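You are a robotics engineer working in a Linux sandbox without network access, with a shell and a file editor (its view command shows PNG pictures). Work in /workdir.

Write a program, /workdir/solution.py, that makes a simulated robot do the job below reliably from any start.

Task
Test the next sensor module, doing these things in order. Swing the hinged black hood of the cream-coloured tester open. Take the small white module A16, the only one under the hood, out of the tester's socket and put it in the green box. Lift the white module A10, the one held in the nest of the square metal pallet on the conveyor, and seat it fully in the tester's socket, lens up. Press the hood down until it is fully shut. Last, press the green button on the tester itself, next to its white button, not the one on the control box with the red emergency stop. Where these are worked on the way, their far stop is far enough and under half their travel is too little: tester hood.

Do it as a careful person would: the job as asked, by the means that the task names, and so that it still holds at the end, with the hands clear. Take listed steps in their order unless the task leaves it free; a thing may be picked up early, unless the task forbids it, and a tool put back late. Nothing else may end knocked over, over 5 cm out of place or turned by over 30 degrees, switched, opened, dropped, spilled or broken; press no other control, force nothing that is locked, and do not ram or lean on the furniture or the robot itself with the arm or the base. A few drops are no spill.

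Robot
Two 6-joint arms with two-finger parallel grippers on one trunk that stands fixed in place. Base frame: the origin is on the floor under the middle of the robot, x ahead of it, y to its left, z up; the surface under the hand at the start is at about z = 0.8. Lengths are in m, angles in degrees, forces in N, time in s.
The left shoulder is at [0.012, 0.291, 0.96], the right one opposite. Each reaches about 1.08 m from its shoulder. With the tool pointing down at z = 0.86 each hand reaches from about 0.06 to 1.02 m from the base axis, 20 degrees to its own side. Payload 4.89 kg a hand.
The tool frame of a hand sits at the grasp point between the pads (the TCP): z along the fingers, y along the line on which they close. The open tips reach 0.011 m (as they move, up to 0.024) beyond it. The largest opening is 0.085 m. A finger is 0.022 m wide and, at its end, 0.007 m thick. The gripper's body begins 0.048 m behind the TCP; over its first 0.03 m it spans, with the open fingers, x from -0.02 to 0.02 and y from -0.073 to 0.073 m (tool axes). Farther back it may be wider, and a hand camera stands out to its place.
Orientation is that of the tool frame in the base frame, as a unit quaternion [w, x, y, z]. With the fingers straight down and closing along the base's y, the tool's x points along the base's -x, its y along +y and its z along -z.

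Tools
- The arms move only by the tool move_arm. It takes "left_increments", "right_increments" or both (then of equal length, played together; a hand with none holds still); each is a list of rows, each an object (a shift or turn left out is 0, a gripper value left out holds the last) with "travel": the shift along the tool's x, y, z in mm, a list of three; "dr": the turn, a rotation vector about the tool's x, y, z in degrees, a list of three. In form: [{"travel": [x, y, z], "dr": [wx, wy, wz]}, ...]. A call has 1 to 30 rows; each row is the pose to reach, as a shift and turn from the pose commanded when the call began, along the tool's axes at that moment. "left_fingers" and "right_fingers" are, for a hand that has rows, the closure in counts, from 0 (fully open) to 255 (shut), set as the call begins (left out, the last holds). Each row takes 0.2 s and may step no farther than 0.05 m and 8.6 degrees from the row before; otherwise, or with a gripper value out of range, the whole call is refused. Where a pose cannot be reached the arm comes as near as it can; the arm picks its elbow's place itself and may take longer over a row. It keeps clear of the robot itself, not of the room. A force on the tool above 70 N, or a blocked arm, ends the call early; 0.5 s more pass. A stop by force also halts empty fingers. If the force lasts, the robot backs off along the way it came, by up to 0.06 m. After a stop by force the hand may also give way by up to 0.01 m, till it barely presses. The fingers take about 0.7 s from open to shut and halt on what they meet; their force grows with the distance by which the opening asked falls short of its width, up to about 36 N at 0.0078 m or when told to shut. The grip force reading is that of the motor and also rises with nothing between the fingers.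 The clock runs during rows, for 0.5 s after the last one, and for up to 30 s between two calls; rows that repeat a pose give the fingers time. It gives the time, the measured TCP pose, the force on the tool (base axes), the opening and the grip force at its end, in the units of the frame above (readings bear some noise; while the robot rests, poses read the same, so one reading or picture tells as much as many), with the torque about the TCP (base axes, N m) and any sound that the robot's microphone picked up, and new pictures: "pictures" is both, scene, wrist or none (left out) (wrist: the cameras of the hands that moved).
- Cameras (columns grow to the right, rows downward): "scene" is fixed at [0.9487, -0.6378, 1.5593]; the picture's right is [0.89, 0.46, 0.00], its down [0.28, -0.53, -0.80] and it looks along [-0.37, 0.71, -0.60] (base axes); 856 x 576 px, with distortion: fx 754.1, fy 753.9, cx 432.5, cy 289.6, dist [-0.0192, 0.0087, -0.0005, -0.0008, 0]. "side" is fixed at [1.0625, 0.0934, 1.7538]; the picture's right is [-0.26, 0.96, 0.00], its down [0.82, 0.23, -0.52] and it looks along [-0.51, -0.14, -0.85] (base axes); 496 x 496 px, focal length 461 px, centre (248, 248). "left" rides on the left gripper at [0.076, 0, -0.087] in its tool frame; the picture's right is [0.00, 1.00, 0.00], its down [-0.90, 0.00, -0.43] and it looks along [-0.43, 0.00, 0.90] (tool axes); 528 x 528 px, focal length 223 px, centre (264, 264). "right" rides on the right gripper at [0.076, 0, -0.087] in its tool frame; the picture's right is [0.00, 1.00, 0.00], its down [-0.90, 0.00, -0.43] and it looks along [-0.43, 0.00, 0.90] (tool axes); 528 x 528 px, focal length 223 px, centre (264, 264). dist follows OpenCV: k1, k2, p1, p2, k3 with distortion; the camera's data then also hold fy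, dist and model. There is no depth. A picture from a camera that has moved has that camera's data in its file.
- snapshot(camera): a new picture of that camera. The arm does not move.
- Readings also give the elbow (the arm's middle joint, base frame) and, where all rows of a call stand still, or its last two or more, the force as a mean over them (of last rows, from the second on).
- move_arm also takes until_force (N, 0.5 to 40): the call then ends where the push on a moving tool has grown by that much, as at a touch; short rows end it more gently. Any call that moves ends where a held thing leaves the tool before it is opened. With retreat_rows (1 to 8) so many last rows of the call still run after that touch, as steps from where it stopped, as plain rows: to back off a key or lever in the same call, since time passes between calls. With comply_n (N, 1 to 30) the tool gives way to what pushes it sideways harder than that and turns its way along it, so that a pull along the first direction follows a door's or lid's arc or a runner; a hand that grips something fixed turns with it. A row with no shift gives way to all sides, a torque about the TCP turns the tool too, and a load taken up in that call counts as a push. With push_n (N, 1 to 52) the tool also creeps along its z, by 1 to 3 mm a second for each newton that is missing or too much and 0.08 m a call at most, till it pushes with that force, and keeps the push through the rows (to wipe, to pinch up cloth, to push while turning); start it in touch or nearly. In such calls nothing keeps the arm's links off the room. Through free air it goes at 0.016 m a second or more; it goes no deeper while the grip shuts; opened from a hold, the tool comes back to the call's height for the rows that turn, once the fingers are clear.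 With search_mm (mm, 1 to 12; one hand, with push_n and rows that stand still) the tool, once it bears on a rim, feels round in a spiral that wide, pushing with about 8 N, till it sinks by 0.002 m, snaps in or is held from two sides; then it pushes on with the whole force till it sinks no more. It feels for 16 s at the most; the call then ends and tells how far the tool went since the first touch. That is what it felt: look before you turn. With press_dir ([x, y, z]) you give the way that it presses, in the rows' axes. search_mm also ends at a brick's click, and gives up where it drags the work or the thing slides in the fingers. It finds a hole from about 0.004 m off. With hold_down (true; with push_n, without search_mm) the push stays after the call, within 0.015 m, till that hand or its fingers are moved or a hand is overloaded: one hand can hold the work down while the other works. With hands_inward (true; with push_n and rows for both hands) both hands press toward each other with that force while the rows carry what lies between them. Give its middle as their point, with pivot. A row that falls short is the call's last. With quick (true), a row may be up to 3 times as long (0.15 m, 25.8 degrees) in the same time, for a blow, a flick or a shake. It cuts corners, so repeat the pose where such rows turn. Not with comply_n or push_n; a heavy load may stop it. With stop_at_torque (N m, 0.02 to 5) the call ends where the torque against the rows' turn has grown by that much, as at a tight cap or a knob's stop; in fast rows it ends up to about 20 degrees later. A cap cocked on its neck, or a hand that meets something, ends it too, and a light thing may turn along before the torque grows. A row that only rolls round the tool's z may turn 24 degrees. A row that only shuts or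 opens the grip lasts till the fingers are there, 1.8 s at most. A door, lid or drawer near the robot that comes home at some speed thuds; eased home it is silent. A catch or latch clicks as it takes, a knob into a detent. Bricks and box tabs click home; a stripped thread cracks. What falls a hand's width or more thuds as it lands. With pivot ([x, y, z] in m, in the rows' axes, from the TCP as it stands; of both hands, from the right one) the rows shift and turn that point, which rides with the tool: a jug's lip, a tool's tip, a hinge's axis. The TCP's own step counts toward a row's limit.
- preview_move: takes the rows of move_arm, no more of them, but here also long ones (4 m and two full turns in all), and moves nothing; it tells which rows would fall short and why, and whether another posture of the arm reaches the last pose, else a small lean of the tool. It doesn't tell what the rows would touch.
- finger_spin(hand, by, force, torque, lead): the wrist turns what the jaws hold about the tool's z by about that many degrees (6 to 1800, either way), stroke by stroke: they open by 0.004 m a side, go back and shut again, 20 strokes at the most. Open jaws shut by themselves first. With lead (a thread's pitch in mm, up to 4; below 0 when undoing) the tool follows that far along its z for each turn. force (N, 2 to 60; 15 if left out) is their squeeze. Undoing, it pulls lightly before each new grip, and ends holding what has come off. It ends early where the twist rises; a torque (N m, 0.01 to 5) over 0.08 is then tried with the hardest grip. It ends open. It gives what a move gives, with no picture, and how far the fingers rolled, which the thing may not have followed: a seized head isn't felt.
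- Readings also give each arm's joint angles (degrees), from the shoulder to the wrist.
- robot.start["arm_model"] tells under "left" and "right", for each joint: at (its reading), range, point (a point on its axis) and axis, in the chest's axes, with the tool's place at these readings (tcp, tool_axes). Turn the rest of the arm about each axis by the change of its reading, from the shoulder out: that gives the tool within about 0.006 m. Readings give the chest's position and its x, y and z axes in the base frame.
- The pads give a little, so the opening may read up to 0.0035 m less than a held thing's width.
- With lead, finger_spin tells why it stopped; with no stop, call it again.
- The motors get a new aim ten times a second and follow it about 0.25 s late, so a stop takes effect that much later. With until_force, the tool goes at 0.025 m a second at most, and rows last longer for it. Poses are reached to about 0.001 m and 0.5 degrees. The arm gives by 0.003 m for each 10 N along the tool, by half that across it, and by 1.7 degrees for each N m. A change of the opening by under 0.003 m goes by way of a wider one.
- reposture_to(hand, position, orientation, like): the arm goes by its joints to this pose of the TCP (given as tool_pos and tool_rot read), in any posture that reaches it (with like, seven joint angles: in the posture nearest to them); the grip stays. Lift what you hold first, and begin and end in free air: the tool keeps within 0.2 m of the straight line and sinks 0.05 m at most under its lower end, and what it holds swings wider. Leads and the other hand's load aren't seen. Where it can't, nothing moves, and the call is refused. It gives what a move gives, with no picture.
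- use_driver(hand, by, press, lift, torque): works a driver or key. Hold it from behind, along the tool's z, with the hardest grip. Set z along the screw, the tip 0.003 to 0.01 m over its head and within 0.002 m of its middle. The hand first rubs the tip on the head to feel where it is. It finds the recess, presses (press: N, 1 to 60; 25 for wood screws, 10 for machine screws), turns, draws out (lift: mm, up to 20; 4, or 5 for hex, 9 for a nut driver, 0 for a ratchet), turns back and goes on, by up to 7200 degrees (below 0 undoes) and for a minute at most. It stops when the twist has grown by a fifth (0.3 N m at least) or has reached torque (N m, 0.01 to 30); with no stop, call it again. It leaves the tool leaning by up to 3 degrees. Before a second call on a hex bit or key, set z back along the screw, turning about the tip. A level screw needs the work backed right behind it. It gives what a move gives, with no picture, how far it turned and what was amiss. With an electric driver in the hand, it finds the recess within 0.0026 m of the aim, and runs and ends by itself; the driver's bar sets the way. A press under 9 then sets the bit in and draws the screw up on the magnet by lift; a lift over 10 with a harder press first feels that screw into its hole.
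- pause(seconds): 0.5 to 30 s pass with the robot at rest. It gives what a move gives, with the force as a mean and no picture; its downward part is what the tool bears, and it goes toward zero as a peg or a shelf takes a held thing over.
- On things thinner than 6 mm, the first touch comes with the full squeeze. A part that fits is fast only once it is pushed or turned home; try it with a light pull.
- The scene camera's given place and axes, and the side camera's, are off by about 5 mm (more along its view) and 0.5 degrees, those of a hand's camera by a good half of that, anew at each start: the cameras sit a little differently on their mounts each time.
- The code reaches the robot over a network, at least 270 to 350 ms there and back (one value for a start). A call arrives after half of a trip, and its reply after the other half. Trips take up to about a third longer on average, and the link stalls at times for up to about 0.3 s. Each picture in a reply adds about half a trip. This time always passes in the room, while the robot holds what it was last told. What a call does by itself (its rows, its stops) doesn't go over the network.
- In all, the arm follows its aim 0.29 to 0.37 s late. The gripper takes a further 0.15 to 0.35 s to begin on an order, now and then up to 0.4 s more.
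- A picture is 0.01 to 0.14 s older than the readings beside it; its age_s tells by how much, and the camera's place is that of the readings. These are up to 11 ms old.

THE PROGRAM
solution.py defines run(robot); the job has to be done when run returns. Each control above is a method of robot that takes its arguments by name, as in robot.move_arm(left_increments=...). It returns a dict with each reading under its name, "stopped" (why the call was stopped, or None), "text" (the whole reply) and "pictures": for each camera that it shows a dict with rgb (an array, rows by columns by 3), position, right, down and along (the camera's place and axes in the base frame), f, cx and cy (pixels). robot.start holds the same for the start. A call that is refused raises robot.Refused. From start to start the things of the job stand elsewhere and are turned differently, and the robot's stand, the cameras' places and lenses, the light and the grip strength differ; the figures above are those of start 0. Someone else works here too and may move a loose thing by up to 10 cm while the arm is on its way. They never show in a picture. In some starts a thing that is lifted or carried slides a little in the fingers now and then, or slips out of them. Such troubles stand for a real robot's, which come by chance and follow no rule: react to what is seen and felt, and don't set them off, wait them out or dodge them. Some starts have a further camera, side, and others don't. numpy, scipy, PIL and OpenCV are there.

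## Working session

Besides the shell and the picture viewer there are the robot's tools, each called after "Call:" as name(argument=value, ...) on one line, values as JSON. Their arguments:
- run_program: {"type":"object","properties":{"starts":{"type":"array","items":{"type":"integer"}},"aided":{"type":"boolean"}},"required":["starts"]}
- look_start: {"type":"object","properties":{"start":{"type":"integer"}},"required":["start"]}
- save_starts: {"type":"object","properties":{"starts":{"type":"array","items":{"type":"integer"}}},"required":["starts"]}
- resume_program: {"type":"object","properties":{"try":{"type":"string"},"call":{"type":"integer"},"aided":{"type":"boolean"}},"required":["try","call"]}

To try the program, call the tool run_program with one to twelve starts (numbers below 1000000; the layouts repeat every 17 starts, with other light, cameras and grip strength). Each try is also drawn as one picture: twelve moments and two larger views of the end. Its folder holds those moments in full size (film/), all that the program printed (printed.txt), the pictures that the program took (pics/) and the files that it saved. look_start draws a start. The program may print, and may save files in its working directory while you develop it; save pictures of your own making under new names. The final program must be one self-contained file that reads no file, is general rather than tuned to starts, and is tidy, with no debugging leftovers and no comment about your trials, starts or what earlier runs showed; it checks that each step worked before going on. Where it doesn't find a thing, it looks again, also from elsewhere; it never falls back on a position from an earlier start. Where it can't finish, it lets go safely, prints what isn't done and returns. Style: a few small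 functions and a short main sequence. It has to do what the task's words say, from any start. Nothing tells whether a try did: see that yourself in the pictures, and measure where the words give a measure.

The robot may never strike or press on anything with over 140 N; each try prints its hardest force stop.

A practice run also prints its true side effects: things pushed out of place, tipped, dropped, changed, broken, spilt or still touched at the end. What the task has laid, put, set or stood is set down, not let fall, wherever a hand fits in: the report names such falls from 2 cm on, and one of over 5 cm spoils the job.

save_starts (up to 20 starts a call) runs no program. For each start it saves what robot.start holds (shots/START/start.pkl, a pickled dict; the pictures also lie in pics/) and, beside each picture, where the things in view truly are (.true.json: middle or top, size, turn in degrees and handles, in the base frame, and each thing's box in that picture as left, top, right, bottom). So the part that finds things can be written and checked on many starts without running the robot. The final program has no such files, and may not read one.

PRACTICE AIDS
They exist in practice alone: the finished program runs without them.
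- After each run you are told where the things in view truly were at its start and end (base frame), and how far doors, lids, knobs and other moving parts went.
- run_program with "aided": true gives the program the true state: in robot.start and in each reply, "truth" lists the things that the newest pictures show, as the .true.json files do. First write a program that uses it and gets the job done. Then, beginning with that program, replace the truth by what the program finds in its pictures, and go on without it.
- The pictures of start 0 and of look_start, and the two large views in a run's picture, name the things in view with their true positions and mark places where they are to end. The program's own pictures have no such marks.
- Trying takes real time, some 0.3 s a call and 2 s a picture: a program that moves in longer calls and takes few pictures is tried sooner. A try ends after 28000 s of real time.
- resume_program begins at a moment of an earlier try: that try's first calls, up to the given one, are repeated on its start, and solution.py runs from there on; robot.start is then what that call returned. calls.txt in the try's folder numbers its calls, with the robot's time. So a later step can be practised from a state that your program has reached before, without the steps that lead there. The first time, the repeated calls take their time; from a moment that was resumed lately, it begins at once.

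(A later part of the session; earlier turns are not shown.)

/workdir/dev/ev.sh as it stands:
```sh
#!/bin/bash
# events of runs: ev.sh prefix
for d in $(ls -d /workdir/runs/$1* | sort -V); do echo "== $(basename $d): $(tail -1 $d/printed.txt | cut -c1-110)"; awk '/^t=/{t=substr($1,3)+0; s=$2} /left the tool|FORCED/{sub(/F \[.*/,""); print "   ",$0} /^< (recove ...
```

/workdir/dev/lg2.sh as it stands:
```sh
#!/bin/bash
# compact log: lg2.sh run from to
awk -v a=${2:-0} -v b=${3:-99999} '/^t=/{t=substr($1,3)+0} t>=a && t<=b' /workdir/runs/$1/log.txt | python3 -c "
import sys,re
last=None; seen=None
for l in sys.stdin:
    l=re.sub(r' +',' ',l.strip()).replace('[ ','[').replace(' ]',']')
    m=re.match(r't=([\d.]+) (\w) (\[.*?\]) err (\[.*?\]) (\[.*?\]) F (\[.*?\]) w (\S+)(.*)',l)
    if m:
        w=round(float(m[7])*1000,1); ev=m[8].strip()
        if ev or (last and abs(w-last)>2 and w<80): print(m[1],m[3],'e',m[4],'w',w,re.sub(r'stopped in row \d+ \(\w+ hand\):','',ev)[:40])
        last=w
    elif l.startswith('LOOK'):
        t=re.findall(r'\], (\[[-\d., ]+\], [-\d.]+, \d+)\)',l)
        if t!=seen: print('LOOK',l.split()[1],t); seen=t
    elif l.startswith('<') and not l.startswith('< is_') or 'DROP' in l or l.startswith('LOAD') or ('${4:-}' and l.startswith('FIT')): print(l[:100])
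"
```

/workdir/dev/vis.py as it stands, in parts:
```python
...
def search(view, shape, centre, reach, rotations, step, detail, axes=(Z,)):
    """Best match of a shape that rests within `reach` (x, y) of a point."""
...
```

Call:
run_program(starts=[41,43,47,48,49,50,51,52], aided=true)

```text
start 41: the program ran to its end; ended at 5890 s after 1544 calls; force stops 0; side effects: none; picture: runs/021_start41/film.png
truly, at the start (base frame, m): tester hood middle [0.618, -0.005, 0.868], turned to -0.0 degrees (shut 0.0, open 105.0); green pass box middle [0.273, 0.058, 0.817], turned -109.0 degrees; sensor module middle [0.839, 0.368, 0.963], turned -90.0 degrees; tester socket top [0.622, -0.005, 0.844], turned -90.0 degrees; test button middle [0.492, -0.055, 0.843], slid to -0.0 (shut 0.0, open 0.003); nest switch middle [0.545, -0.15, 0.861], turned to 0.0 degrees (shut 0.0, open 90.0); return button middle [0.494, -0.152, 0.855], slid to -0.0 (shut 0.0, open 0.003); emergency stop button middle [0.51, -0.272, 0.881], slid to 0.0 (shut 0.0, open 0.007); feed button middle [0.494, -0.205, 0.855], slid to -0.0 (shut 0.0, open 0.003); main switch middle [0.6, -0.272, 0.862], turned to 90.0 degrees (shut 0.0, open 90.0); store button middle [0.492, -0.022, 0.843], slid to -0.0 (shut 0.0, open 0.003); trim dial middle [0.5, 0.032, 0.849], turned to 0.0 degrees (shut -90.0, open 90.0); sensor module middle [0.517, 0.231, 0.819], turned -88.0 degrees; sensor module middle [0.518, 0.177, 0.819], turned -88.0 degrees; sensor module middle [0.519, 0.123, 0.819], turned -88.0 degrees; sensor module middle [0.571, 0.233, 0.819], turned -88.0 degrees
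truly, at the end (base frame, m): tester hood middle [0.696, -0.005, 0.879], turned to 105.0 degrees (shut 0.0, open 105.0); sensor module middle [0.275, 0.057, 0.818], turned -90.0 degrees; green pass box middle [0.273, 0.058, 0.817], turned -109.0 degrees; sensor module middle [0.699, 0.512, 0.814], turned -126.0 degrees; tester socket top [0.622, -0.005, 0.844], turned -90.0 degrees; test button middle [0.492, -0.055, 0.843], slid to -0.0 (shut 0.0, open 0.003); sensor module middle [0.566, 0.513, 0.819], turned -93.0 degrees; sensor module middle [0.57, 0.568, 0.819], turned -93.0 degrees; emergency stop button middle [0.51, -0.272, 0.881], slid to 0.0 (shut 0.0, open 0.007); blue module tray middle [0.54, 0.515, 0.807], turned -93.0 degrees; feed button middle [0.494, -0.205, 0.855], slid to -0.0 (shut 0.0, open 0.003); hex key middle [0.62, 0.67, 0.802], turned -78.0 degrees; main switch middle [0.6, -0.272, 0.862], turned to 90.0 degrees (shut 0.0, open 90.0); return button middle [0.494, -0.152, 0.855], slid to -0.0 (shut 0.0, open 0.003); nest switch middle [0.545, -0.15, 0.861], turned to 0.0 degrees (shut 0.0, open 90.0); pallet stopper middle [0.838, 0.372, 0.881], slid to -0.0 (shut 0.0, open 0.012)
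truly, parts that move: tester hood turns from 0 (shut) to 105 (open) degrees: -0 at the start, -0 to 105 on the way, 105 at the end; test button slides from 0 (shut) to 3 (open) mm: -0 at the start, -0 to -0 on the way, -0 at the end; nest switch turns from 0 (shut) to 90 (open) degrees: 0 at the start, 0 to 0 on the way, 0 at the end; return button slides from 0 (shut) to 3 (open) mm: -0 at the start, -0 to -0 on the way, -0 at the end; emergency stop button slides from 0 (shut) to 7 (open) mm: 0 at the start, 0 to 0 on the way, 0 at the end; feed button slides from 0 (shut) to 3 (open) mm: -0 at the start, -0 to -0 on the way, -0 at the end; main switch turns from 0 (shut) to 90 (open) degrees: 90 at the start, 90 to 90 on the way, 90 at the end; store button slides from 0 (shut) to 3 (open) mm: -0 at the start, -0 to -0 on the way, -0 at the end
Stopped: the module does not come to sit in the socket. Not done: seat A10, shut the hood, press the green button.

start 43: the program ran to its end; ended at 670 s after 182 calls; force stops 0; side effects: none; picture: runs/021_start43/film.png
truly, at the start (base frame, m): tester hood middle [0.618, -0.055, 0.868], turned to -0.0 degrees (shut 0.0, open 105.0); green pass box middle [0.345, 0.027, 0.817], turned -68.0 degrees; sensor module middle [0.839, 0.318, 0.963], turned -90.0 degrees; tester socket top [0.622, -0.055, 0.844], turned -90.0 degrees; test button middle [0.492, -0.105, 0.843], slid to -0.0 (shut 0.0, open 0.003); emergency stop button middle [0.51, -0.322, 0.881], slid to 0.0 (shut 0.0, open 0.007); nest switch middle [0.545, -0.2, 0.861], turned to 0.0 degrees (shut 0.0, open 90.0); return button middle [0.494, -0.202, 0.855], slid to -0.0 (shut 0.0, open 0.003); feed button middle [0.494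, -0.255, 0.855], slid to -0.0 (shut 0.0, open 0.003); sensor module middle [0.517, 0.181, 0.819], turned -89.0 degrees; sensor module middle [0.518, 0.127, 0.819], turned -89.0 degrees; main switch middle [0.6, -0.322, 0.862], turned to 90.0 degrees (shut 0.0, open 90.0); sensor module middle [0.571, 0.183, 0.819], turned -89.0 degrees; sensor module middle [0.519, 0.073, 0.819], turned -89.0 degrees; black module tray middle [0.545, 0.128, 0.807], turned -89.0 degrees; trim dial middle [0.5, -0.018, 0.849], turned to 0.0 degrees (shut -90.0, open 90.0)
truly, at the end (base frame, m): tester hood middle [0.696, -0.055, 0.879], turned to 105.0 degrees (shut 0.0, open 105.0); sensor module middle [0.339, 0.028, 0.818], turned -90.0 degrees; green pass box middle [0.345, 0.028, 0.817], turned -68.0 degrees; sensor module middle [0.59, 0.286, 0.811], turned -67.0 degrees; tester socket top [0.622, -0.055, 0.844], turned -90.0 degrees; test button middle [0.492, -0.105, 0.843], slid to -0.0 (shut 0.0, open 0.003); emergency stop button middle [0.51, -0.322, 0.881], slid to 0.0 (shut 0.0, open 0.007); feed button middle [0.494, -0.255, 0.855], slid to -0.0 (shut 0.0, open 0.003); main switch middle [0.6, -0.322, 0.862], turned to 90.0 degrees (shut 0.0, open 90.0); worn lens sleeve middle [0.891, 0.334, 0.949], turned -90.0 degrees; nest jaw middle [0.846, 0.287, 0.943], slid to 0.0049 (shut 0.0, open 0.006); return button middle [0.494, -0.202, 0.855], slid to -0.0 (shut 0.0, open 0.003); nest switch middle [0.545, -0.2, 0.861], turned to 0.0 degrees (shut 0.0, open 90.0); workpiece pallet middle [0.871, 0.322, 0.926], turned -90.0 degrees; opener finger middle [0.923, 0.273, 0.99], slid to 0.008 (shut 0.0, open 0.008); pallet stopper middle [0.838, 0.322, 0.881], slid to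 -0.0 (shut 0.0, open 0.012)
truly, parts that move: tester hood turns from 0 (shut) to 105 (open) degrees: -0 at the start, -0 to 105 on the way, 105 at the end; test button slides from 0 (shut) to 3 (open) mm: -0 at the start, -0 to -0 on the way, -0 at the end; emergency stop button slides from 0 (shut) to 7 (open) mm: 0 at the start, 0 to 0 on the way, 0 at the end; nest switch turns from 0 (shut) to 90 (open) degrees: 0 at the start, 0 to 0 on the way, 0 at the end; return button slides from 0 (shut) to 3 (open) mm: -0 at the start, -0 to -0 on the way, -0 at the end; feed button slides from 0 (shut) to 3 (open) mm: -0 at the start, -0 to -0 on the way, -0 at the end; main switch turns from 0 (shut) to 90 (open) degrees: 90 at the start, 90 to 90 on the way, 90 at the end; trim dial turns from -90 (shut) to 90 (open) degrees: 0 at the start, 0 to 0 on the way, 0 at the end
Stopped: the module is lost, or lies where the arm cannot get at it. Not done: seat A10, shut the hood, press the green button.

start 47: the program ran to its end; ended at 716 s after 220 calls; force stops 0; side effects: none; picture: runs/021_start47/film.png
truly, at the start (base frame, m): tester hood middle [0.618, -0.005, 0.868], turned to -0.0 degrees (shut 0.0, open 105.0); green pass box middle [0.378, 0.023, 0.817], turned 92.0 degrees; sensor module middle [0.839, 0.368, 0.963], turned -90.0 degrees; tester socket top [0.622, -0.005, 0.844], turned -90.0 degrees; test button middle [0.492, -0.055, 0.843], slid to -0.0 (shut 0.0, open 0.003); emergency stop button middle [0.51, -0.272, 0.881], slid to 0.0 (shut 0.0, open 0.007); main switch middle [0.6, -0.272, 0.862], turned to 90.0 degrees (shut 0.0, open 90.0); nest switch middle [0.545, -0.15, 0.861], turned to 0.0 degrees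 (shut 0.0, open 90.0); feed button middle [0.494, -0.205, 0.855], slid to -0.0 (shut 0.0, open 0.003); return button middle [0.494, -0.152, 0.855], slid to -0.0 (shut 0.0, open 0.003); store button middle [0.492, -0.022, 0.843], slid to -0.0 (shut 0.0, open 0.003); sensor module middle [0.517, 0.231, 0.819], turned -89.0 degrees; sensor module middle [0.518, 0.177, 0.819], turned -89.0 degrees; trim dial middle [0.5, 0.032, 0.849], turned to 0.0 degrees (shut -90.0, open 90.0); sensor module middle [0.519, 0.123, 0.819], turned -89.0 degrees; sensor module middle [0.571, 0.233, 0.819], turned -89.0 degrees
truly, at the end (base frame, m): tester hood middle [0.618, -0.005, 0.868], turned to -0.0 degrees (shut 0.0, open 105.0); sensor module middle [0.381, 0.023, 0.818], turned -90.0 degrees; green pass box middle [0.378, 0.023, 0.817], turned 92.0 degrees; sensor module middle [0.623, -0.005, 0.858], turned -90.0 degrees; tester socket top [0.622, -0.005, 0.844], turned -90.0 degrees; test button middle [0.492, -0.055, 0.843], slid to -0.0 (shut 0.0, open 0.003); emergency stop button middle [0.51, -0.272, 0.881], slid to 0.0 (shut 0.0, open 0.007); feed button middle [0.494, -0.205, 0.855], slid to -0.0 (shut 0.0, open 0.003); main switch middle [0.6, -0.272, 0.862], turned to 90.0 degrees (shut 0.0, open 90.0); return button middle [0.494, -0.152, 0.855], slid to -0.0 (shut 0.0, open 0.003); nest switch middle [0.545, -0.15, 0.861], turned to 0.0 degrees (shut 0.0, open 90.0); sensor module middle [0.517, 0.231, 0.819], turned -89.0 degrees; sensor module middle [0.518, 0.177, 0.819], turned -89.0 degrees; sensor module middle [0.571, 0.233, 0.819], turned -89.0 degrees; red reject box middle [0.534, -0.475, 0.817], turned -93.0 degrees; black module tray middle [0.545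, 0.178, 0.807], turned -89.0 degrees
truly, parts that move: tester hood turns from 0 (shut) to 105 (open) degrees: -0 at the start, -0 to 105 on the way, -0 at the end; test button slides from 0 (shut) to 3 (open) mm: -0 at the start, -0 to 2.9 on the way, -0 at the end; emergency stop button slides from 0 (shut) to 7 (open) mm: 0 at the start, 0 to 0 on the way, 0 at the end; main switch turns from 0 (shut) to 90 (open) degrees: 90 at the start, 90 to 90 on the way, 90 at the end; nest switch turns from 0 (shut) to 90 (open) degrees: 0 at the start, 0 to 0 on the way, 0 at the end; feed button slides from 0 (shut) to 3 (open) mm: -0 at the start, -0 to -0 on the way, -0 at the end; return button slides from 0 (shut) to 3 (open) mm: -0 at the start, -0 to -0 on the way, -0 at the end; store button slides from 0 (shut) to 3 (open) mm: -0 at the start, -0 to -0 on the way, -0 at the end
The job is done.

start 48: the program ran to its end; ended at 428 s after 106 calls; force stops 0; side effects: none; picture: runs/021_start48/film.png
truly, at the start (base frame, m): tester hood middle [0.618, -0.055, 0.868], turned to -0.0 degrees (shut 0.0, open 105.0); green pass box middle [0.376, 0.084, 0.817], turned -136.0 degrees; sensor module middle [0.839, 0.318, 0.963], turned -90.0 degrees; tester socket top [0.622, -0.055, 0.844], turned -90.0 degrees; test button middle [0.492, -0.105, 0.843], slid to -0.0 (shut 0.0, open 0.003); emergency stop button middle [0.51, -0.322, 0.881], slid to 0.0 (shut 0.0, open 0.007); nest switch middle [0.545, -0.2, 0.861], turned to 0.0 degrees (shut 0.0, open 90.0); main switch middle [0.6, -0.322, 0.862], turned to 90.0 degrees (shut 0.0, open 90.0); feed button middle [0.494, -0.255, 0.855], slid to -0.0 (shut 0.0, open 0.003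); return button middle [0.494, -0.202, 0.855], slid to -0.0 (shut 0.0, open 0.003); store button middle [0.492, -0.072, 0.843], slid to -0.0 (shut 0.0, open 0.003); sensor module middle [0.517, 0.181, 0.819], turned -89.0 degrees; sensor module middle [0.518, 0.127, 0.819], turned -89.0 degrees; trim dial middle [0.5, -0.018, 0.849], turned to 0.0 degrees (shut -90.0, open 90.0); sensor module middle [0.571, 0.183, 0.819], turned -89.0 degrees; black module tray middle [0.545, 0.128, 0.807], turned -89.0 degrees
truly, at the end (base frame, m): tester hood middle [0.696, -0.055, 0.879], turned to 105.0 degrees (shut 0.0, open 105.0); sensor module middle [0.338, 0.094, 0.818], turned -52.0 degrees; green pass box middle [0.376, 0.084, 0.817], turned -136.0 degrees; sensor module middle [0.839, 0.318, 0.963], turned -90.0 degrees; tester socket top [0.622, -0.055, 0.844], turned -90.0 degrees; test button middle [0.492, -0.105, 0.843], slid to -0.0 (shut 0.0, open 0.003); trim dial middle [0.5, -0.018, 0.849], turned to 0.0 degrees (shut -90.0, open 90.0); store button middle [0.492, -0.072, 0.843], slid to -0.0 (shut 0.0, open 0.003); sensor module middle [0.519, 0.073, 0.819], turned -89.0 degrees; black module tray middle [0.545, 0.128, 0.807], turned -89.0 degrees; sensor module middle [0.518, 0.127, 0.819], turned -89.0 degrees; nest switch middle [0.545, -0.2, 0.861], turned to 0.0 degrees (shut 0.0, open 90.0); sensor module middle [0.571, 0.183, 0.819], turned -89.0 degrees; return button middle [0.494, -0.202, 0.855], slid to -0.0 (shut 0.0, open 0.003); sensor module middle [0.517, 0.181, 0.819], turned -89.0 degrees; feed button middle [0.494, -0.255, 0.855], slid to -0.0 (shut 0.0, open 0.003)
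truly, parts that move: tester hood turns from 0 (shut) to 105 (open) degrees: -0 at the start, -0 to 105 on the way, 105 at the end; test button slides from 0 (shut) to 3 (open) mm: -0 at the start, -0 to -0 on the way, -0 at the end; emergency stop button slides from 0 (shut) to 7 (open) mm: 0 at the start, 0 to 0 on the way, 0 at the end; nest switch turns from 0 (shut) to 90 (open) degrees: 0 at the start, 0 to 0 on the way, 0 at the end; main switch turns from 0 (shut) to 90 (open) degrees: 90 at the start, 90 to 90 on the way, 90 at the end; feed button slides from 0 (shut) to 3 (open) mm: -0 at the start, -0 to -0 on the way, -0 at the end; return button slides from 0 (shut) to 3 (open) mm: -0 at the start, -0 to -0 on the way, -0 at the end; store button slides from 0 (shut) to 3 (open) mm: -0 at the start, -0 to -0 on the way, -0 at the end
Stopped: the module is lost, or lies where the arm cannot get at it. Not done: put A16 in the green box, seat A10, shut the hood, press the green button.

start 49: the program ran to its end; ended at 628 s after 237 calls; force stops 0; side effects: none; picture: runs/021_start49/film.png
truly, at the start (base frame, m): tester hood middle [0.618, -0.055, 0.868], turned to -0.0 degrees (shut 0.0, open 105.0); green pass box middle [0.346, 0.009, 0.817], turned -99.0 degrees; sensor module middle [0.839, 0.318, 0.963], turned -90.0 degrees; tester socket top [0.622, -0.055, 0.844], turned -90.0 degrees; test button middle [0.492, -0.105, 0.843], slid to -0.0 (shut 0.0, open 0.003); emergency stop button middle [0.51, -0.322, 0.881], slid to 0.0 (shut 0.0, open 0.007); main switch middle [0.6, -0.322, 0.862], turned to 90.0 degrees (shut 0.0, open 90.0); feed button middle [0.494, -0.255, 0.855], slid to -0.0 (shut 0.0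, open 0.003); nest switch middle [0.545, -0.2, 0.861], turned to 0.0 degrees (shut 0.0, open 90.0); return button middle [0.494, -0.202, 0.855], slid to -0.0 (shut 0.0, open 0.003); sensor module middle [0.517, 0.181, 0.819], turned -89.0 degrees; sensor module middle [0.518, 0.127, 0.819], turned -89.0 degrees; store button middle [0.492, -0.072, 0.843], slid to -0.0 (shut 0.0, open 0.003); sensor module middle [0.519, 0.073, 0.819], turned -89.0 degrees; trim dial middle [0.5, -0.018, 0.849], turned to 0.0 degrees (shut -90.0, open 90.0); sensor module middle [0.571, 0.183, 0.819], turned -89.0 degrees
truly, at the end (base frame, m): tester hood middle [0.618, -0.055, 0.868], turned to -0.0 degrees (shut 0.0, open 105.0); sensor module middle [0.366, -0.007, 0.818], turned -80.0 degrees; green pass box middle [0.346, 0.009, 0.817], turned -99.0 degrees; sensor module middle [0.621, -0.054, 0.858], turned -90.0 degrees; tester socket top [0.622, -0.055, 0.844], turned -90.0 degrees; test button middle [0.492, -0.105, 0.843], slid to -0.0 (shut 0.0, open 0.003); emergency stop button middle [0.51, -0.322, 0.881], slid to 0.0 (shut 0.0, open 0.007); feed button middle [0.494, -0.255, 0.855], slid to -0.0 (shut 0.0, open 0.003); main switch middle [0.6, -0.322, 0.862], turned to 90.0 degrees (shut 0.0, open 90.0); return button middle [0.494, -0.202, 0.855], slid to -0.0 (shut 0.0, open 0.003); nest switch middle [0.545, -0.2, 0.861], turned to 0.0 degrees (shut 0.0, open 90.0); sensor module middle [0.517, 0.181, 0.819], turned -89.0 degrees; sensor module middle [0.518, 0.127, 0.819], turned -89.0 degrees; sensor module middle [0.571, 0.183, 0.819], turned -89.0 degrees; red reject box middle [0.534, -0.525, 0.817], turned -93.0 degrees; black module tray middle [0.545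, 0.128, 0.807], turned -89.0 degrees
truly, parts that move: tester hood turns from 0 (shut) to 105 (open) degrees: -0 at the start, -0 to 105 on the way, -0 at the end; test button slides from 0 (shut) to 3 (open) mm: -0 at the start, -0 to 2.7 on the way, -0 at the end; emergency stop button slides from 0 (shut) to 7 (open) mm: 0 at the start, 0 to 0 on the way, 0 at the end; main switch turns from 0 (shut) to 90 (open) degrees: 90 at the start, 90 to 90 on the way, 90 at the end; feed button slides from 0 (shut) to 3 (open) mm: -0 at the start, -0 to -0 on the way, -0 at the end; nest switch turns from 0 (shut) to 90 (open) degrees: 0 at the start, 0 to 0 on the way, 0 at the end; return button slides from 0 (shut) to 3 (open) mm: -0 at the start, -0 to -0 on the way, -0 at the end; store button slides from 0 (shut) to 3 (open) mm: -0 at the start, -0 to -0 on the way, -0 at the end
The job is done.

start 50: the program ran to its end; ended at 383 s after 144 calls; force stops 0; side effects: none; picture: runs/021_start50/film.png
truly, at the start (base frame, m): tester hood middle [0.618, -0.055, 0.868], turned to -0.0 degrees (shut 0.0, open 105.0); green pass box middle [0.345, -0.067, 0.817], turned 67.0 degrees; sensor module middle [0.839, 0.318, 0.963], turned -90.0 degrees; tester socket top [0.622, -0.055, 0.844], turned -90.0 degrees; test button middle [0.492, -0.105, 0.843], slid to -0.0 (shut 0.0, open 0.003); emergency stop button middle [0.51, -0.322, 0.881], slid to 0.0 (shut 0.0, open 0.007); feed button middle [0.494, -0.255, 0.855], slid to -0.0 (shut 0.0, open 0.003); nest switch middle [0.545, -0.2, 0.861], turned to 0.0 degrees (shut 0.0, open 90.0); return button middle [0.494, -0.202, 0.855], slid to -0.0 (shut 0.0, open 0.003); main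 switch middle [0.6, -0.322, 0.862], turned to 90.0 degrees (shut 0.0, open 90.0); sensor module middle [0.517, 0.181, 0.819], turned -88.0 degrees; sensor module middle [0.518, 0.127, 0.819], turned -88.0 degrees; trim dial middle [0.5, -0.018, 0.849], turned to 0.0 degrees (shut -90.0, open 90.0); sensor module middle [0.519, 0.073, 0.819], turned -88.0 degrees; sensor module middle [0.571, 0.183, 0.819], turned -88.0 degrees; black module tray middle [0.545, 0.128, 0.807], turned -88.0 degrees
truly, at the end (base frame, m): tester hood middle [0.618, -0.055, 0.868], turned to -0.0 degrees (shut 0.0, open 105.0); sensor module middle [0.338, -0.068, 0.818], turned 180.0 degrees; green pass box middle [0.345, -0.067, 0.817], turned 67.0 degrees; sensor module middle [0.623, -0.055, 0.858], turned -90.0 degrees; tester socket top [0.622, -0.055, 0.844], turned -90.0 degrees; test button middle [0.492, -0.105, 0.843], slid to -0.0 (shut 0.0, open 0.003); emergency stop button middle [0.51, -0.322, 0.881], slid to 0.0 (shut 0.0, open 0.007); main switch middle [0.6, -0.322, 0.862], turned to 90.0 degrees (shut 0.0, open 90.0); feed button middle [0.494, -0.255, 0.855], slid to -0.0 (shut 0.0, open 0.003); return button middle [0.494, -0.202, 0.855], slid to -0.0 (shut 0.0, open 0.003); nest switch middle [0.545, -0.2, 0.861], turned to 0.0 degrees (shut 0.0, open 90.0); sensor module middle [0.517, 0.181, 0.819], turned -88.0 degrees; sensor module middle [0.518, 0.127, 0.819], turned -88.0 degrees; sensor module middle [0.571, 0.183, 0.819], turned -88.0 degrees; red reject box middle [0.534, -0.525, 0.817], turned -93.0 degrees; black module tray middle [0.545, 0.128, 0.807], turned -88.0 degrees
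truly, parts that move: tester hood turns from 0 (shut) to 105 (open) degrees: -0 at the start, -0 to 105 on the way, -0 at the end; test button slides from 0 (shut) to 3 (open) mm: -0 at the start, -0 to 2.8 on the way, -0 at the end; emergency stop button slides from 0 (shut) to 7 (open) mm: 0 at the start, 0 to 0 on the way, 0 at the end; feed button slides from 0 (shut) to 3 (open) mm: -0 at the start, -0 to -0 on the way, -0 at the end; nest switch turns from 0 (shut) to 90 (open) degrees: 0 at the start, 0 to 0 on the way, 0 at the end; return button slides from 0 (shut) to 3 (open) mm: -0 at the start, -0 to -0 on the way, -0 at the end; main switch turns from 0 (shut) to 90 (open) degrees: 90 at the start, 90 to 90 on the way, 90 at the end; trim dial turns from -90 (shut) to 90 (open) degrees: 0 at the start, 0 to 0 on the way, 0 at the end
The job is done.

start 51: the program ran to its end; ended at 669 s after 239 calls; force stops 0; side effects: none; picture: runs/021_start51/film.png
truly, at the start (base frame, m): tester hood middle [0.668, -0.105, 0.868], turned to -0.0 degrees (shut 0.0, open 105.0); green pass box middle [0.39, -0.015, 0.817], turned -10.0 degrees; sensor module middle [0.889, 0.268, 0.963], turned -90.0 degrees; tester socket top [0.672, -0.105, 0.844], turned -90.0 degrees; test button middle [0.542, -0.155, 0.843], slid to -0.0 (shut 0.0, open 0.003); emergency stop button middle [0.56, -0.372, 0.881], slid to 0.0 (shut 0.0, open 0.007); feed button middle [0.544, -0.305, 0.855], slid to -0.0 (shut 0.0, open 0.003); return button middle [0.544, -0.252, 0.855], slid to -0.0 (shut 0.0, open 0.003); main switch middle [0.65, -0.372, 0.862], turned to 90.0 degrees (shut 0.0, open 90.0); nest switch middle [0.595, -0.25, 0.861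], turned to 0.0 degrees (shut 0.0, open 90.0); sensor module middle [0.567, 0.131, 0.819], turned -89.0 degrees; sensor module middle [0.568, 0.077, 0.819], turned -89.0 degrees; trim dial middle [0.55, -0.068, 0.849], turned to 0.0 degrees (shut -90.0, open 90.0); store button middle [0.542, -0.122, 0.843], slid to -0.0 (shut 0.0, open 0.003); sensor module middle [0.569, 0.023, 0.819], turned -89.0 degrees; sensor module middle [0.621, 0.133, 0.819], turned -89.0 degrees
truly, at the end (base frame, m): tester hood middle [0.668, -0.105, 0.868], turned to -0.0 degrees (shut 0.0, open 105.0); sensor module middle [0.453, 0.061, 0.818], turned -90.0 degrees; green pass box middle [0.45, 0.062, 0.817], turned -10.0 degrees; sensor module middle [0.673, -0.106, 0.858], turned -90.0 degrees; tester socket top [0.672, -0.105, 0.844], turned -90.0 degrees; test button middle [0.542, -0.155, 0.843], slid to -0.0 (shut 0.0, open 0.003); emergency stop button middle [0.56, -0.372, 0.881], slid to 0.0 (shut 0.0, open 0.007); feed button middle [0.544, -0.305, 0.855], slid to -0.0 (shut 0.0, open 0.003); main switch middle [0.65, -0.372, 0.862], turned to 90.0 degrees (shut 0.0, open 90.0); return button middle [0.544, -0.252, 0.855], slid to -0.0 (shut 0.0, open 0.003); nest switch middle [0.595, -0.25, 0.861], turned to 0.0 degrees (shut 0.0, open 90.0); sensor module middle [0.567, 0.131, 0.819], turned -89.0 degrees; sensor module middle [0.568, 0.077, 0.819], turned -89.0 degrees; red reject box middle [0.584, -0.575, 0.817], turned -93.0 degrees; sensor module middle [0.621, 0.133, 0.819], turned -89.0 degrees; black module tray middle [0.595, 0.078, 0.807], turned -89.0 degrees
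truly, parts that move: tester hood turns from 0 (shut) to 105 (open) degrees: -0 at the start, -0 to 105 on the way, -0 at the end; test button slides from 0 (shut) to 3 (open) mm: -0 at the start, -0 to 2.6 on the way, -0 at the end; emergency stop button slides from 0 (shut) to 7 (open) mm: 0 at the start, 0 to 0 on the way, 0 at the end; feed button slides from 0 (shut) to 3 (open) mm: -0 at the start, -0 to -0 on the way, -0 at the end; return button slides from 0 (shut) to 3 (open) mm: -0 at the start, -0 to -0 on the way, -0 at the end; main switch turns from 0 (shut) to 90 (open) degrees: 90 at the start, 90 to 90 on the way, 90 at the end; nest switch turns from 0 (shut) to 90 (open) degrees: 0 at the start, 0 to 0 on the way, 0 at the end; trim dial turns from -90 (shut) to 90 (open) degrees: 0 at the start, 0 to 0 on the way, 0 at the end
The job is done.

start 52: the program ran to its end; ended at 584 s after 222 calls; force stops 0; side effects: none; picture: runs/021_start52/film.png
truly, at the start (base frame, m): tester hood middle [0.618, -0.055, 0.868], turned to -0.0 degrees (shut 0.0, open 105.0); green pass box middle [0.295, -0.025, 0.817], turned -168.0 degrees; sensor module middle [0.839, 0.318, 0.963], turned -90.0 degrees; tester socket top [0.622, -0.055, 0.844], turned -90.0 degrees; test button middle [0.492, -0.105, 0.843], slid to -0.0 (shut 0.0, open 0.003); main switch middle [0.6, -0.322, 0.862], turned to 90.0 degrees (shut 0.0, open 90.0); emergency stop button middle [0.51, -0.322, 0.881], slid to 0.0 (shut 0.0, open 0.007); nest switch middle [0.545, -0.2, 0.861], turned to 0.0 degrees (shut 0.0, open 90.0); feed button middle [0.494, -0.255, 0.855], slid to -0.0 (shut 0.0, open 0.003); return button middle [0.494, -0.202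, 0.855], slid to -0.0 (shut 0.0, open 0.003); trim dial middle [0.5, -0.018, 0.849], turned to 0.0 degrees (shut -90.0, open 90.0); sensor module middle [0.518, 0.127, 0.819], turned -89.0 degrees; sensor module middle [0.519, 0.073, 0.819], turned -89.0 degrees; sensor module middle [0.517, 0.181, 0.819], turned -89.0 degrees; store button middle [0.492, -0.072, 0.843], slid to -0.0 (shut 0.0, open 0.003); black module tray middle [0.545, 0.128, 0.807], turned -89.0 degrees
truly, at the end (base frame, m): tester hood middle [0.618, -0.055, 0.868], turned to -0.0 degrees (shut 0.0, open 105.0); sensor module middle [0.295, -0.024, 0.818], turned -90.0 degrees; green pass box middle [0.295, -0.025, 0.817], turned -168.0 degrees; sensor module middle [0.621, -0.055, 0.858], turned -90.0 degrees; tester socket top [0.622, -0.055, 0.844], turned -90.0 degrees; test button middle [0.492, -0.105, 0.843], slid to -0.0 (shut 0.0, open 0.003); emergency stop button middle [0.51, -0.322, 0.881], slid to 0.0 (shut 0.0, open 0.007); feed button middle [0.494, -0.255, 0.855], slid to -0.0 (shut 0.0, open 0.003); main switch middle [0.6, -0.322, 0.862], turned to 90.0 degrees (shut 0.0, open 90.0); return button middle [0.494, -0.202, 0.855], slid to -0.0 (shut 0.0, open 0.003); nest switch middle [0.545, -0.2, 0.861], turned to 0.0 degrees (shut 0.0, open 90.0); sensor module middle [0.517, 0.181, 0.819], turned -89.0 degrees; sensor module middle [0.518, 0.127, 0.819], turned -89.0 degrees; red reject box middle [0.534, -0.525, 0.817], turned -93.0 degrees; sensor module middle [0.571, 0.183, 0.819], turned -89.0 degrees; black module tray middle [0.545, 0.128, 0.807], turned -89.0 degrees
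truly, parts that move: tester hood turns from 0 (shut) to 105 (open) degrees: -0 at the start, -0 to 105 on the way, -0 at the end; test button slides from 0 (shut) to 3 (open) mm: -0 at the start, -0 to 2.7 on the way, -0 at the end; main switch turns from 0 (shut) to 90 (open) degrees: 90 at the start, 90 to 90 on the way, 90 at the end; emergency stop button slides from 0 (shut) to 7 (open) mm: 0 at the start, 0 to 0 on the way, 0 at the end; nest switch turns from 0 (shut) to 90 (open) degrees: 0 at the start, 0 to 0 on the way, 0 at the end; feed button slides from 0 (shut) to 3 (open) mm: -0 at the start, -0 to -0 on the way, -0 at the end; return button slides from 0 (shut) to 3 (open) mm: -0 at the start, -0 to -0 on the way, -0 at the end; trim dial turns from -90 (shut) to 90 (open) degrees: 0 at the start, 0 to 0 on the way, 0 at the end
The job is done.
```

```bash
cd /workdir/dev; ./ev.sh 021_start41 30; ./lg2.sh 021_start41 300 760 | cut -c1-130 | head -50;  ./ev.sh 021_start43 12; ./lg2.sh 021_start43 165 400 | cut -c1-130 | head -40
```

```text
== 021_start41: Stopped: the module does not come to sit in the socket. Not done: seat A10, shut the hood, press the green but
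 FORCED DROP [ 0.476 -0.004 0.886]
 106.8 r < recover [ 0.4683 -0.0038 0.8529] yaw -2.7 tilt 3.5 head -3 score 0.55
 FORCED DROP [0.586 0.515 0.908]
 461.6 l < inspect raised Lost('the module is not to be seen')
 516.2 l < recover [0.6992 0.5118 0.8137] yaw -35.9 tilt 2.6 head -36 score 0.54
 534.4 l < close_on False
 557.8 l < close_on False
 581.4 l < close_on False
 605.1 l < close_on False
 628.3 l < close_on False
 652.1 l < close_on False
 675.5 l < close_on False
 699.6 l < close_on False
 707.2 l < pick raised Lost('there is no room for the fingers beside the module')
 855.3 l < recover [0.6999 0.512 0.8127] yaw -35.4 tilt 3.3 head -35 score 0.52
 872.3 l < close_on False
 896.3 l < close_on False
 919.5 l < close_on False
 943.8 l < close_on False
 966.5 l < close_on False
 989 l < close_on False
 1013.5 l < close_on False
 1038 l < close_on False
 1045.4 l < pick raised Lost('there is no room for the fingers beside the module')
 1207.7 l < recover [0.7 0.5118 0.8125] yaw -36.1 tilt 3.9 head -36 score 0.52
 1224 l < close_on False
 1246 l < close_on False
 1268.2 l < close_on False
 1290.6 l < close_on False
 1314.1 l < close_on False
LOOK 30 ['[0.275, 0.057, 0.818], -90.0, 0']
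LOOK 32 ['[0.699, 0.512, 0.814], -126.0, 0']
LOOK 34 ['[0.275, 0.057, 0.818], -90.0, 0']
LOOK 35 ['[0.699, 0.512, 0.814], -126.0, 0']
LOOK 36 ['[0.275, 0.057, 0.818], -90.0, 0']
LOOK 38 ['[0.699, 0.512, 0.814], -126.0, 0']
< inspect raised Lost('the module is not to be seen')
< inspect [0.6992 0.5118 0.8137] yaw -35.9 tilt 2.6 head -36 score 0.54
< inspect [0.6992 0.5118 0.8137] yaw -35.9 tilt 2.6 head -36 score 0.54
< recover [0.6992 0.5118 0.8137] yaw -35.9 tilt 2.6 head -36 score 0.54
529.1 [0.6991 0.5117 0.8868] e [-1.5 2.7 -0.8] w 85.1  TOUCH
530.6 [0.6991 0.5117 0.8568] e [-1.7 3.2 26.4] w 45.9  TOUCH
< close_on False
< inspect [0.699 0.512 0.814] yaw -36.2 tilt 3.3 head -36 score 0.54
552.5 [0.6931 0.5158 0.8869] e [-2.1 1.8 -0.9] w 85.3  TOUCH
554.0 [0.6931 0.5158 0.8569] e [-1.6 1.7 24.7] w 45.3  TOUCH
555.6 [0.6915 0.5175 0.8831] e [-0.2 -1.1 1.] w 42.1 
< close_on False
< inspect [0.6999 0.512 0.8125] yaw -36.2 tilt 3.0 head -36 score 0.52
576.2 [0.7054 0.5076 0.8854] e [-2.1 0.4 -0.3] w 85.1  TOUCH
577.6 [0.7054 0.5076 0.8554] e [-2.8 1.2 29.5] w 42.3  TOUCH
< close_on False
< inspect [0.699 0.5119 0.8139] yaw -36.7 tilt 2.6 head -37 score 0.53
599.4 [0.6989 0.512 0.887] e [-1.4 -2. -0.2] w 85.0  TOUCH
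601.4 [0.6989 0.512 0.857] e [-0.7 -1.2 13.8] w 34.3  TOUCH
< close_on False
< inspect [0.6996 0.5118 0.8132] yaw -35.7 tilt 3.2 head -36 score 0.52
622.9 [0.6952 0.5064 0.8864] e [-1.3 -1. -2.1] w 85.3  TOUCH
624.5 [0.6952 0.5064 0.8564] e [-2.3 -0.8 26.1] w 30.8  TOUCH
< close_on False
< inspect [0.6994 0.512 0.8134] yaw -35.7 tilt 2.5 head -36 score 0.54
646.4 [0.7032 0.5178 0.8866] e [-1.4 -2.9 0.8] w 85.2  TOUCH
648.2 [0.7032 0.5178 0.8566] e [-0.5 -0.9 22.7] w 30.9  TOUCH
< close_on False
< inspect [0.6992 0.5119 0.8137] yaw -36.0 tilt 2.9 head -36 score 0.53
671.5 [0.6973 0.509 0.8725] e [-1.7 -0.6 24.7] w 26.1  TOUCH
< close_on False
< inspect [0.6999 0.5119 0.8126] yaw -36.1 tilt 3.7 head -36 score 0.52
694.3 [0.6981 0.5089 0.9015] e [0.1 -1.3 0.8] w 85.1  TOUCH
695.7 [0.6981 0.5089 0.8715] e [-0.2 -0.8 28.7] w 45.3  TOUCH
697.4 [0.6979 0.5081 0.9017] e [0.1 -0.3 0.7] w 26.5 
< close_on False
< inspect [0.6995 0.5118 0.8132] yaw -36.2 tilt 4.1 head -36 score 0.53
< pick raised Lost('there is no room for the fingers beside the module')
LOOK 67 ['[0.275, 0.057, 0.818], -90.0, 0']
== 021_start43: Stopped: the module is lost, or lies where the arm cannot get at it. Not done: seat A10, shut the hood, press 
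 FORCED DROP [ 0.419 -0.035 0.879]
 98.3 r < recover [ 0.4052 -0.0289 0.8133] yaw -1.5 tilt 3.0 head -1 score 0.63
 125.5 r < close_on False
 148.7 r < close_on False
 FORCED DROP [0.777 0.367 1.014]
 309.1 l < recover [0.7775 0.3848 0.9828] yaw 3.3 tilt 2.3 head 3 score 0.63
 FORCED DROP [0.755 0.412 1.014]
 569.2 l < inspect raised Lost('the module is not to be seen')
 643.4 l < inspect raised Lost('the module is not to be seen')
 643.4 l < recover raised Unfinished('the module is lost, or lies where the arm cannot get at it')
169.3 [0.4116 -0.0291 0.8572] e [-0.4 -0.8 -0.9] w 41.9 
176.1 [0.412 -0.0288 0.8272] e [0. 0. 0.1] w 33.9 
< close_on True
LOOK 16 ['[0.405, -0.029, 0.814], -92.0, 0']
LOAD [-1. 0. -0.] [7.3 0. 13.7]
< pick None
LOOK 17 ['[0.338, 0.027, 0.861], -90.0, 0']
188.9 [0.3462 0.0284 0.81] e [0.4 0.1 21.4] w 33.9  TOUCH
191.2 [0.3466 0.0285 0.8314] e [-0.1 0. 0.] w 43.7 
< put_down [0.33925941 0.02846221 0.81777448]
LOOK 18 ['[0.339, 0.028, 0.818], -90.0, 0']
< inspect [0.3392 0.0278 0.8174] yaw -0.9 tilt 4.0 head -1 score 0.61
LOOK 25 []
LOOK 26 ['[0.839, 0.318, 0.963], -90.0, 0']
260.6 [0.8368 0.3182 1.006] e [0.3 1.8 1.4] w 46.5 
268.7 [0.8368 0.3178 0.9762] e [0. 0. 0.1] w 34.1 
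< close_on True
LOAD [-1. 0. -0.] [-2.7 0. 14.3]
< pick None
FORCED DROP [0.777 0.367 1.014]
275.3 [0.7207 0.4339 1.014] e [0.1 -0.9 0.1] w 60.1 
278.0 [0.7207 0.4339 1.014] e [0.3 -1.1 -0.3] w 0.0 
< carry_to_tester raised Lost('forced')
LOOK 30 ['[0.777, 0.384, 0.984], -88.0, 0']
< inspect [0.7775 0.3848 0.9828] yaw 3.3 tilt 2.3 head 3 score 0.63
< recover [0.7775 0.3848 0.9828] yaw 3.3 tilt 2.3 head 3 score 0.63
324.8 [0.7775 0.385 1.026] e [0.3 0. 0.4] w 46.5 
331.6 [0.7777 0.3853 0.9961] e [0. 0. 0.2] w 33.9 
< close_on True
LOOK 34 ['[0.777, 0.385, 0.984], -87.0, 0']
LOAD [-1. -0.1 -0.] [0.1 -0. 13.5]
< pick None
FORCED DROP [0.755 0.412 1.014]
337.7 [0.6733 0.4639 1.014] e [-1.1 -0.5 0.1] w 60.1 thud
340.1 [0.6733 0.4639 1.014] e [-1.2 -0.6 0.1] w 0.0 
< carry_to_tester raised Lost('forced')
LOOK 35 ['[0.59, 0.286, 0.811], -67.0, 90']
LOOK 38 ['[0.339, 0.028, 0.818], -90.0, 0', '[0.59, 0.286, 0.811], -67.0, 90']
```

```bash
cd /workdir/dev; ./lg2.sh 021_start48 65 430 1 | cut -c1-120 | grep -v "score 0.[12]" | head -64; grep "LOOK" /workdir/runs/021_start48/log.txt | sed -n 8,16p | cut -c1-130
```

```text
< close_on True
LOOK 7 ['[0.622, -0.055, 0.858], -91.0, 0']
LOAD [-1. 0. -0.] [0.1 0. 15.1]
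< pick None
71.4 [0.4028 -0.0246 0.8751] e [92.6 -30.3 12.2] w 0.0  the held thing left the tool
LOOK 8 ['[0.623, -0.055, 0.858], -90.0, 0']
FIT ['MODULE'] [0.6236 -0.0553 0.857] yaw -1.0 tilt 6 score 0.61 from [0.623 -0.055 0.857]
FIT ['MODULE'] [0.6239 -0.0552 0.857] yaw 0.0 tilt 4 score 0.62 from [0.624 -0.055 0.857]
FIT ['MODULE'] [0.6242 -0.0554 0.857] yaw 0.6 tilt 2 score 0.61 from [0.624 -0.055 0.857]
< inspect [0.6232 -0.0552 0.8584] yaw 0.2 tilt 3.0 head 0 score 0.59
< recover [0.6232 -0.0552 0.8584] yaw 0.2 tilt 3.0 head 0 score 0.59
FIT ['BOX'] [0.3771 0.0839 0.8] yaw 44.4 tilt 0 score 0.85 from [0.407 0.082 0.8]
114.4 [0.6232 -0.0553 0.903] e [1. -0.2 -0.7] w 46.5 
125.8 [0.6235 -0.0553 0.8733] e [0. 0.1 0.] w 33.9 
< close_on True
LOAD [-1. -0. -0.] [0.8 0. 14.9]
< pick None
FORCED DROP [0.391 0.027 0.876]
135.2 [0.3771 0.0839 0.8757] e [-0.7 0.4 -0.4] w 60.1 
137.9 [0.3771 0.0839 0.8757] e [-0.7 0.3 -0.4] w 0.0 
LOOK 14 ['[0.338, 0.094, 0.818], -52.0, 0']
FIT ['MODULE'] [0.339 0.0961 0.812] yaw 39.6 tilt 0 score 0.50 from [0.343 0.091 0.812]
FIT ['MODULE'] [0.5291 -0.0715 0.853] yaw -179.6 tilt 45 score 0.34 from [0.518 -0.075 0.853]
LOOK 15 []
FIT ['MODULE'] [0.6174 -0.0601 0.853] yaw 175.2 tilt 156 score 0.42 from [0.618 -0.06 0.853]
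FIT ['MODULE'] [0.52 -0.0838 0.853] yaw -0.0 tilt 93 score 0.30 from [0.528 -0.075 0.853]
FIT ['MODULE'] [6.437e-01 -4.000e-04 8.530e-01] yaw 88.9 tilt 110 score 0.41 from [0.643 -0.015 0.85
FIT ['MODULE'] [0.618 -0.0493 0.8584] yaw -174.8 tilt 149 score 0.40 from [0.623 -0.055 0.858]
LOOK 16 ['[0.338, 0.094, 0.818], -52.0, 0']
FIT ['MODULE'] [0.339 0.096 0.812] yaw 40.0 tilt 3 score 0.50 from [0.343 0.091 0.812]
FIT ['MODULE'] [0.3748 0.1346 0.812] yaw 67.5 tilt 144 score 0.37 from [0.358 0.131 0.812]
LOOK 17 []
FIT ['MODULE'] [0.6189 -0.0603 0.853] yaw 173.1 tilt 152 score 0.45 from [0.618 -0.06 0.853]
FIT ['MODULE'] [0.5199 -0.0843 0.853] yaw 0.2 tilt 95 score 0.30 from [0.528 -0.075 0.853]
FIT ['MODULE'] [6.439e-01 -3.000e-04 8.530e-01] yaw 87.2 tilt 112 score 0.40 from [0.643 -0.015 0.85
FIT ['MODULE'] [0.6152 -0.0496 0.8584] yaw 2.9 tilt 153 score 0.42 from [0.623 -0.055 0.858]
LOOK 18 ['[0.338, 0.094, 0.818], -52.0, 0']
FIT ['MODULE'] [0.3406 0.0934 0.812] yaw 39.2 tilt 2 score 0.46 from [0.339 0.096 0.812]
FIT ['MODULE'] [0.3429 0.0994 0.812] yaw 139.9 tilt 137 score 0.33 from [0.339 0.096 0.812]
FIT ['MODULE'] [0.3363 0.0978 0.812] yaw 39.0 tilt 1 score 0.48 from [0.339 0.096 0.812]
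FIT ['MODULE'] [0.339 0.1067 0.812] yaw -121.7 tilt 133 score 0.30 from [0.339 0.096 0.812]
FIT ['MODULE'] [0.3378 0.0888 0.812] yaw 40.1 tilt 4 score 0.57 from [0.339 0.096 0.812]
FIT ['MODULE'] [0.3411 0.084 0.812] yaw 50.3 tilt 25 score 0.35 from [0.339 0.096 0.812]
< inspect raised Lost('the module is not to be seen')
LOOK 24 []
FIT ['MODULE'] [0.6346 -0.0643 0.853] yaw 0.0 tilt 110 score 0.41 from [0.619 -0.06 0.853]
FIT ['MODULE'] [0.6117 -0.0505 0.853] yaw 12.0 tilt 154 score 0.38 from [0.619 -0.06 0.853]
LOOK 26 ['[0.338, 0.094, 0.818], -52.0, 0']
FIT ['MODULE'] [0.6192 -0.0504 0.853] yaw 179.7 tilt 122 score 0.41 from [0.619 -0.06 0.853]
FIT ['MODULE'] [0.6181 -0.06 0.853] yaw 1.4 tilt 164 score 0.32 from [0.619 -0.06 0.853]
LOOK 28 []
FIT ['MODULE'] [0.6203 -0.0611 0.853] yaw -179.3 tilt 125 score 0.49 from [0.619 -0.06 0.853]
FIT ['MODULE'] [0.6219 -0.0606 0.853] yaw 166.1 tilt 108 score 0.44 from [0.619 -0.06 0.853]
< inspect raised Lost('the module is not to be seen')
FIT ['MODULE'] [0.6316 -0.0546 0.8584] yaw -0.4 tilt 112 score 0.45 from [0.615 -0.05 0.858]
FIT ['MODULE'] [0.6281 -0.054 0.8584] yaw -160.3 tilt 122 score 0.40 from [0.615 -0.05 0.858]
LOOK 32 ['[0.338, 0.094, 0.818], -52.0, 0']
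FIT ['MODULE'] [0.6184 -0.0521 0.8584] yaw -178.7 tilt 125 score 0.40 from [0.615 -0.05 0.858]
FIT ['MODULE'] [0.6197 -0.0535 0.8584] yaw 23.9 tilt 106 score 0.36 from [0.615 -0.05 0.858]
LOOK 34 []
LOOK 35 ['[0.839, 0.318, 0.963], -90.0, 0']
FIT ['MODULE'] [0.6157 -0.0578 0.8584] yaw 175.6 tilt 139 score 0.32 from [0.615 -0.05 0.858]
FIT ['MODULE'] [0.6213 -0.0579 0.8584] yaw 143.9 tilt 100 score 0.40 from [0.615 -0.05 0.858]
< inspect raised Lost('the module is not to be seen')
  LOOK 7 [([1.0, 0.0, 14.1], [0.622, -0.055, 0.858], -91.0, 0)] [([0.376, 0.084, 0.817], -136.0)]
  LOOK 8 [([-220.1, -29.0, 139.6], [0.623, -0.055, 0.858], -90.0, 0)] [([0.376, 0.084, 0.817], -136.0)]
  LOOK 9 [([1.4, 0.4, 139.3], [0.623, -0.055, 0.858], -90.0, 0)] [([0.376, 0.084, 0.817], -136.0)]
  LOOK 10 [([1.7, 0.6, 77.1], [0.623, -0.055, 0.858], -90.0, 0)] [([0.376, 0.084, 0.817], -136.0)]
  LOOK 11 [([-43.2, -0.2, 76.6], [0.623, -0.055, 0.858], -90.0, 0)] [([0.376, 0.084, 0.817], -136.0)]
  LOOK 12 [([-213.4, -136.6, 71.9], [0.623, -0.055, 0.858], -90.0, 0)] [([0.376, 0.084, 0.817], -136.0)]
  LOOK 13 [([0.5, 0.2, 15.3], [0.623, -0.055, 0.858], -90.0, 0)] [([0.376, 0.084, 0.817], -136.0)]
  LOOK 14 [([63.7, 119.7, 179.8], [0.338, 0.094, 0.818], -52.0, 0)] [([0.376, 0.084, 0.817], -136.0)]
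  LOOK 15 [] [([0.376, 0.084, 0.817], -136.0)]
```

View /workdir/start0/pics/000_scene.png

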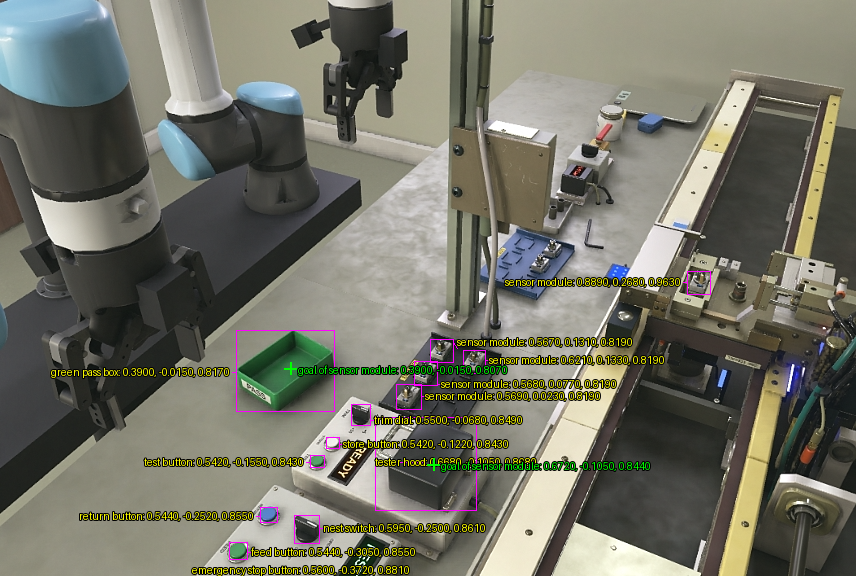

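```bash
cd /workdir/dev; cat > t24.py <<'EOF'
import re,glob,numpy as np
for f in sorted(glob.glob('/workdir/runs/0*/log.txt')):
    L=open(f).read().split('\n'); tg=None; pg=None; S=None; n=0
    for i,l in enumerate(L):
        m=re.match(r't=([\d.]+) (\w) \[(.*?)\] err \[(.*?)\]',l)
        if 'SOCKET' in l or (S is None and "SHUT" in l and 'score 0.8' in l and '0.62  -0.05' not in l): pass
        if S is None:
            k=re.search(r"FIT \['SHUT_TESTER'\] \[(.*?)\]",l)
            if k: S=np.round((np.array(k[1].split(),float)-(0.022,-0.005,0))/0.05)*0.05+(0.022,-0.005,0); S[2]=0.844
        if m: t=float(m[1]); p=np.array(m[3].split(),float)+np.array(m[4].split(),float)/1000
        if l.startswith('< pick') or l.startswith('< close_on True'): tg,pg=t,p
        if m and 'left the tool' in l and tg:
            land=[]
            for l2 in L[i+1:]:
                if 'LOOK' in l2:
                    land=re.findall(r'\], \[([-\d., ]+)\], [-\d.]+, (\d+)\)',l2)
                    land=[(((np.array(a.split(','),float)-S)*1000).round().astype(int).tolist(),int(b)) for a,b in land]
                    land=[x for x in land if x[0]!=[217,373,119]]
                    if land: break
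            print(f.split('/')[-2],m[2],'dt %.1f'%(t-tg),'from',((pg-S)*1000).round().astype(int),'stop',((p-S)*1000).round().astype(int),land)
EOF
python3 t24.py
```

```text
009_start0 r dt 3.0 from [ 1  0 39] stop [-176   10   49] [([-61, 0, 10], 0)]
011_start10 r dt 68.1 from [215 373 142] stop [-43  -1  86] []
011_start12 l dt 2.4 from [215 374 145] stop [166 472 174] [([215, 372, 120], 6)]
011_start13 r dt 3.0 from [ 0  0 39] stop [-185   13   47] [([-175, 37, -34], 136)]
011_start16 l dt 4.5 from [214 372 144] stop [-24 521  63] [([40, 522, -30], 0)]
011_start16 l dt 4.1 from [ 39 522  -5] stop [-83 522  54] [([17, 519, -30], 0)]
011_start16 l dt 7.2 from [-314  299   -6] stop [-147    6   50] [([-276, -13, -26], 0), ([-215, 62, -33], 90)]
013_start31 r dt 4.2 from [ 0  1 38] stop [-219   31   45] [([-204, 24, -30], 0)]
014_start26 r dt 2.1 from [ 0 -3 42] stop [-60  -1  43] [([-3, -5, 13], 111)]
014_start26 l dt 8.3 from [-312  335    3] stop [-309  519   36] [([-381, 496, -30], 0)]
014_start33 l dt 2.3 from [182 379 154] stop [183 378 164] [([181, 383, 122], 42)]
014_start35 l dt 8.0 from [-301  490   -5] stop [-307  303   37] [([-326, 29, -26], 0), ([-307, 303, -30], 0)]
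014_start37 l dt 2.9 from [ 1 -4 39] stop [-207   15   51] [([-343, 83, -26], 0), ([-81, 3, 11], 0)]
018_start27 r dt 5.6 from [ 0  0 41] stop [-222   48   31] [([-179, 49, -33], 90)]
018_start27 l dt 3.9 from [191 398 151] stop [ -3 522  81] [([85, 616, -27], 90)]
018_start27 l dt 4.0 from [-283  521   -7] stop [-278  521   35] [([-281, 520, -30], 0)]
018_start33 l dt 4.3 from [-278  521   -7] stop [-277  521   35] [([-277, 524, -30], 0)]
018_start39 l dt 3.9 from [-278  520   -6] stop [-279  521   36] [([-278, 521, -30], 0)]
021_start48 r dt 2.5 from [ 1  0 39] stop [-127    0   43] [([1, 0, 14], 0)]
021_start51 l dt 4.5 from [-280  518   -4] stop [-280  519   35] [([-279, 519, -30], 0)]
```

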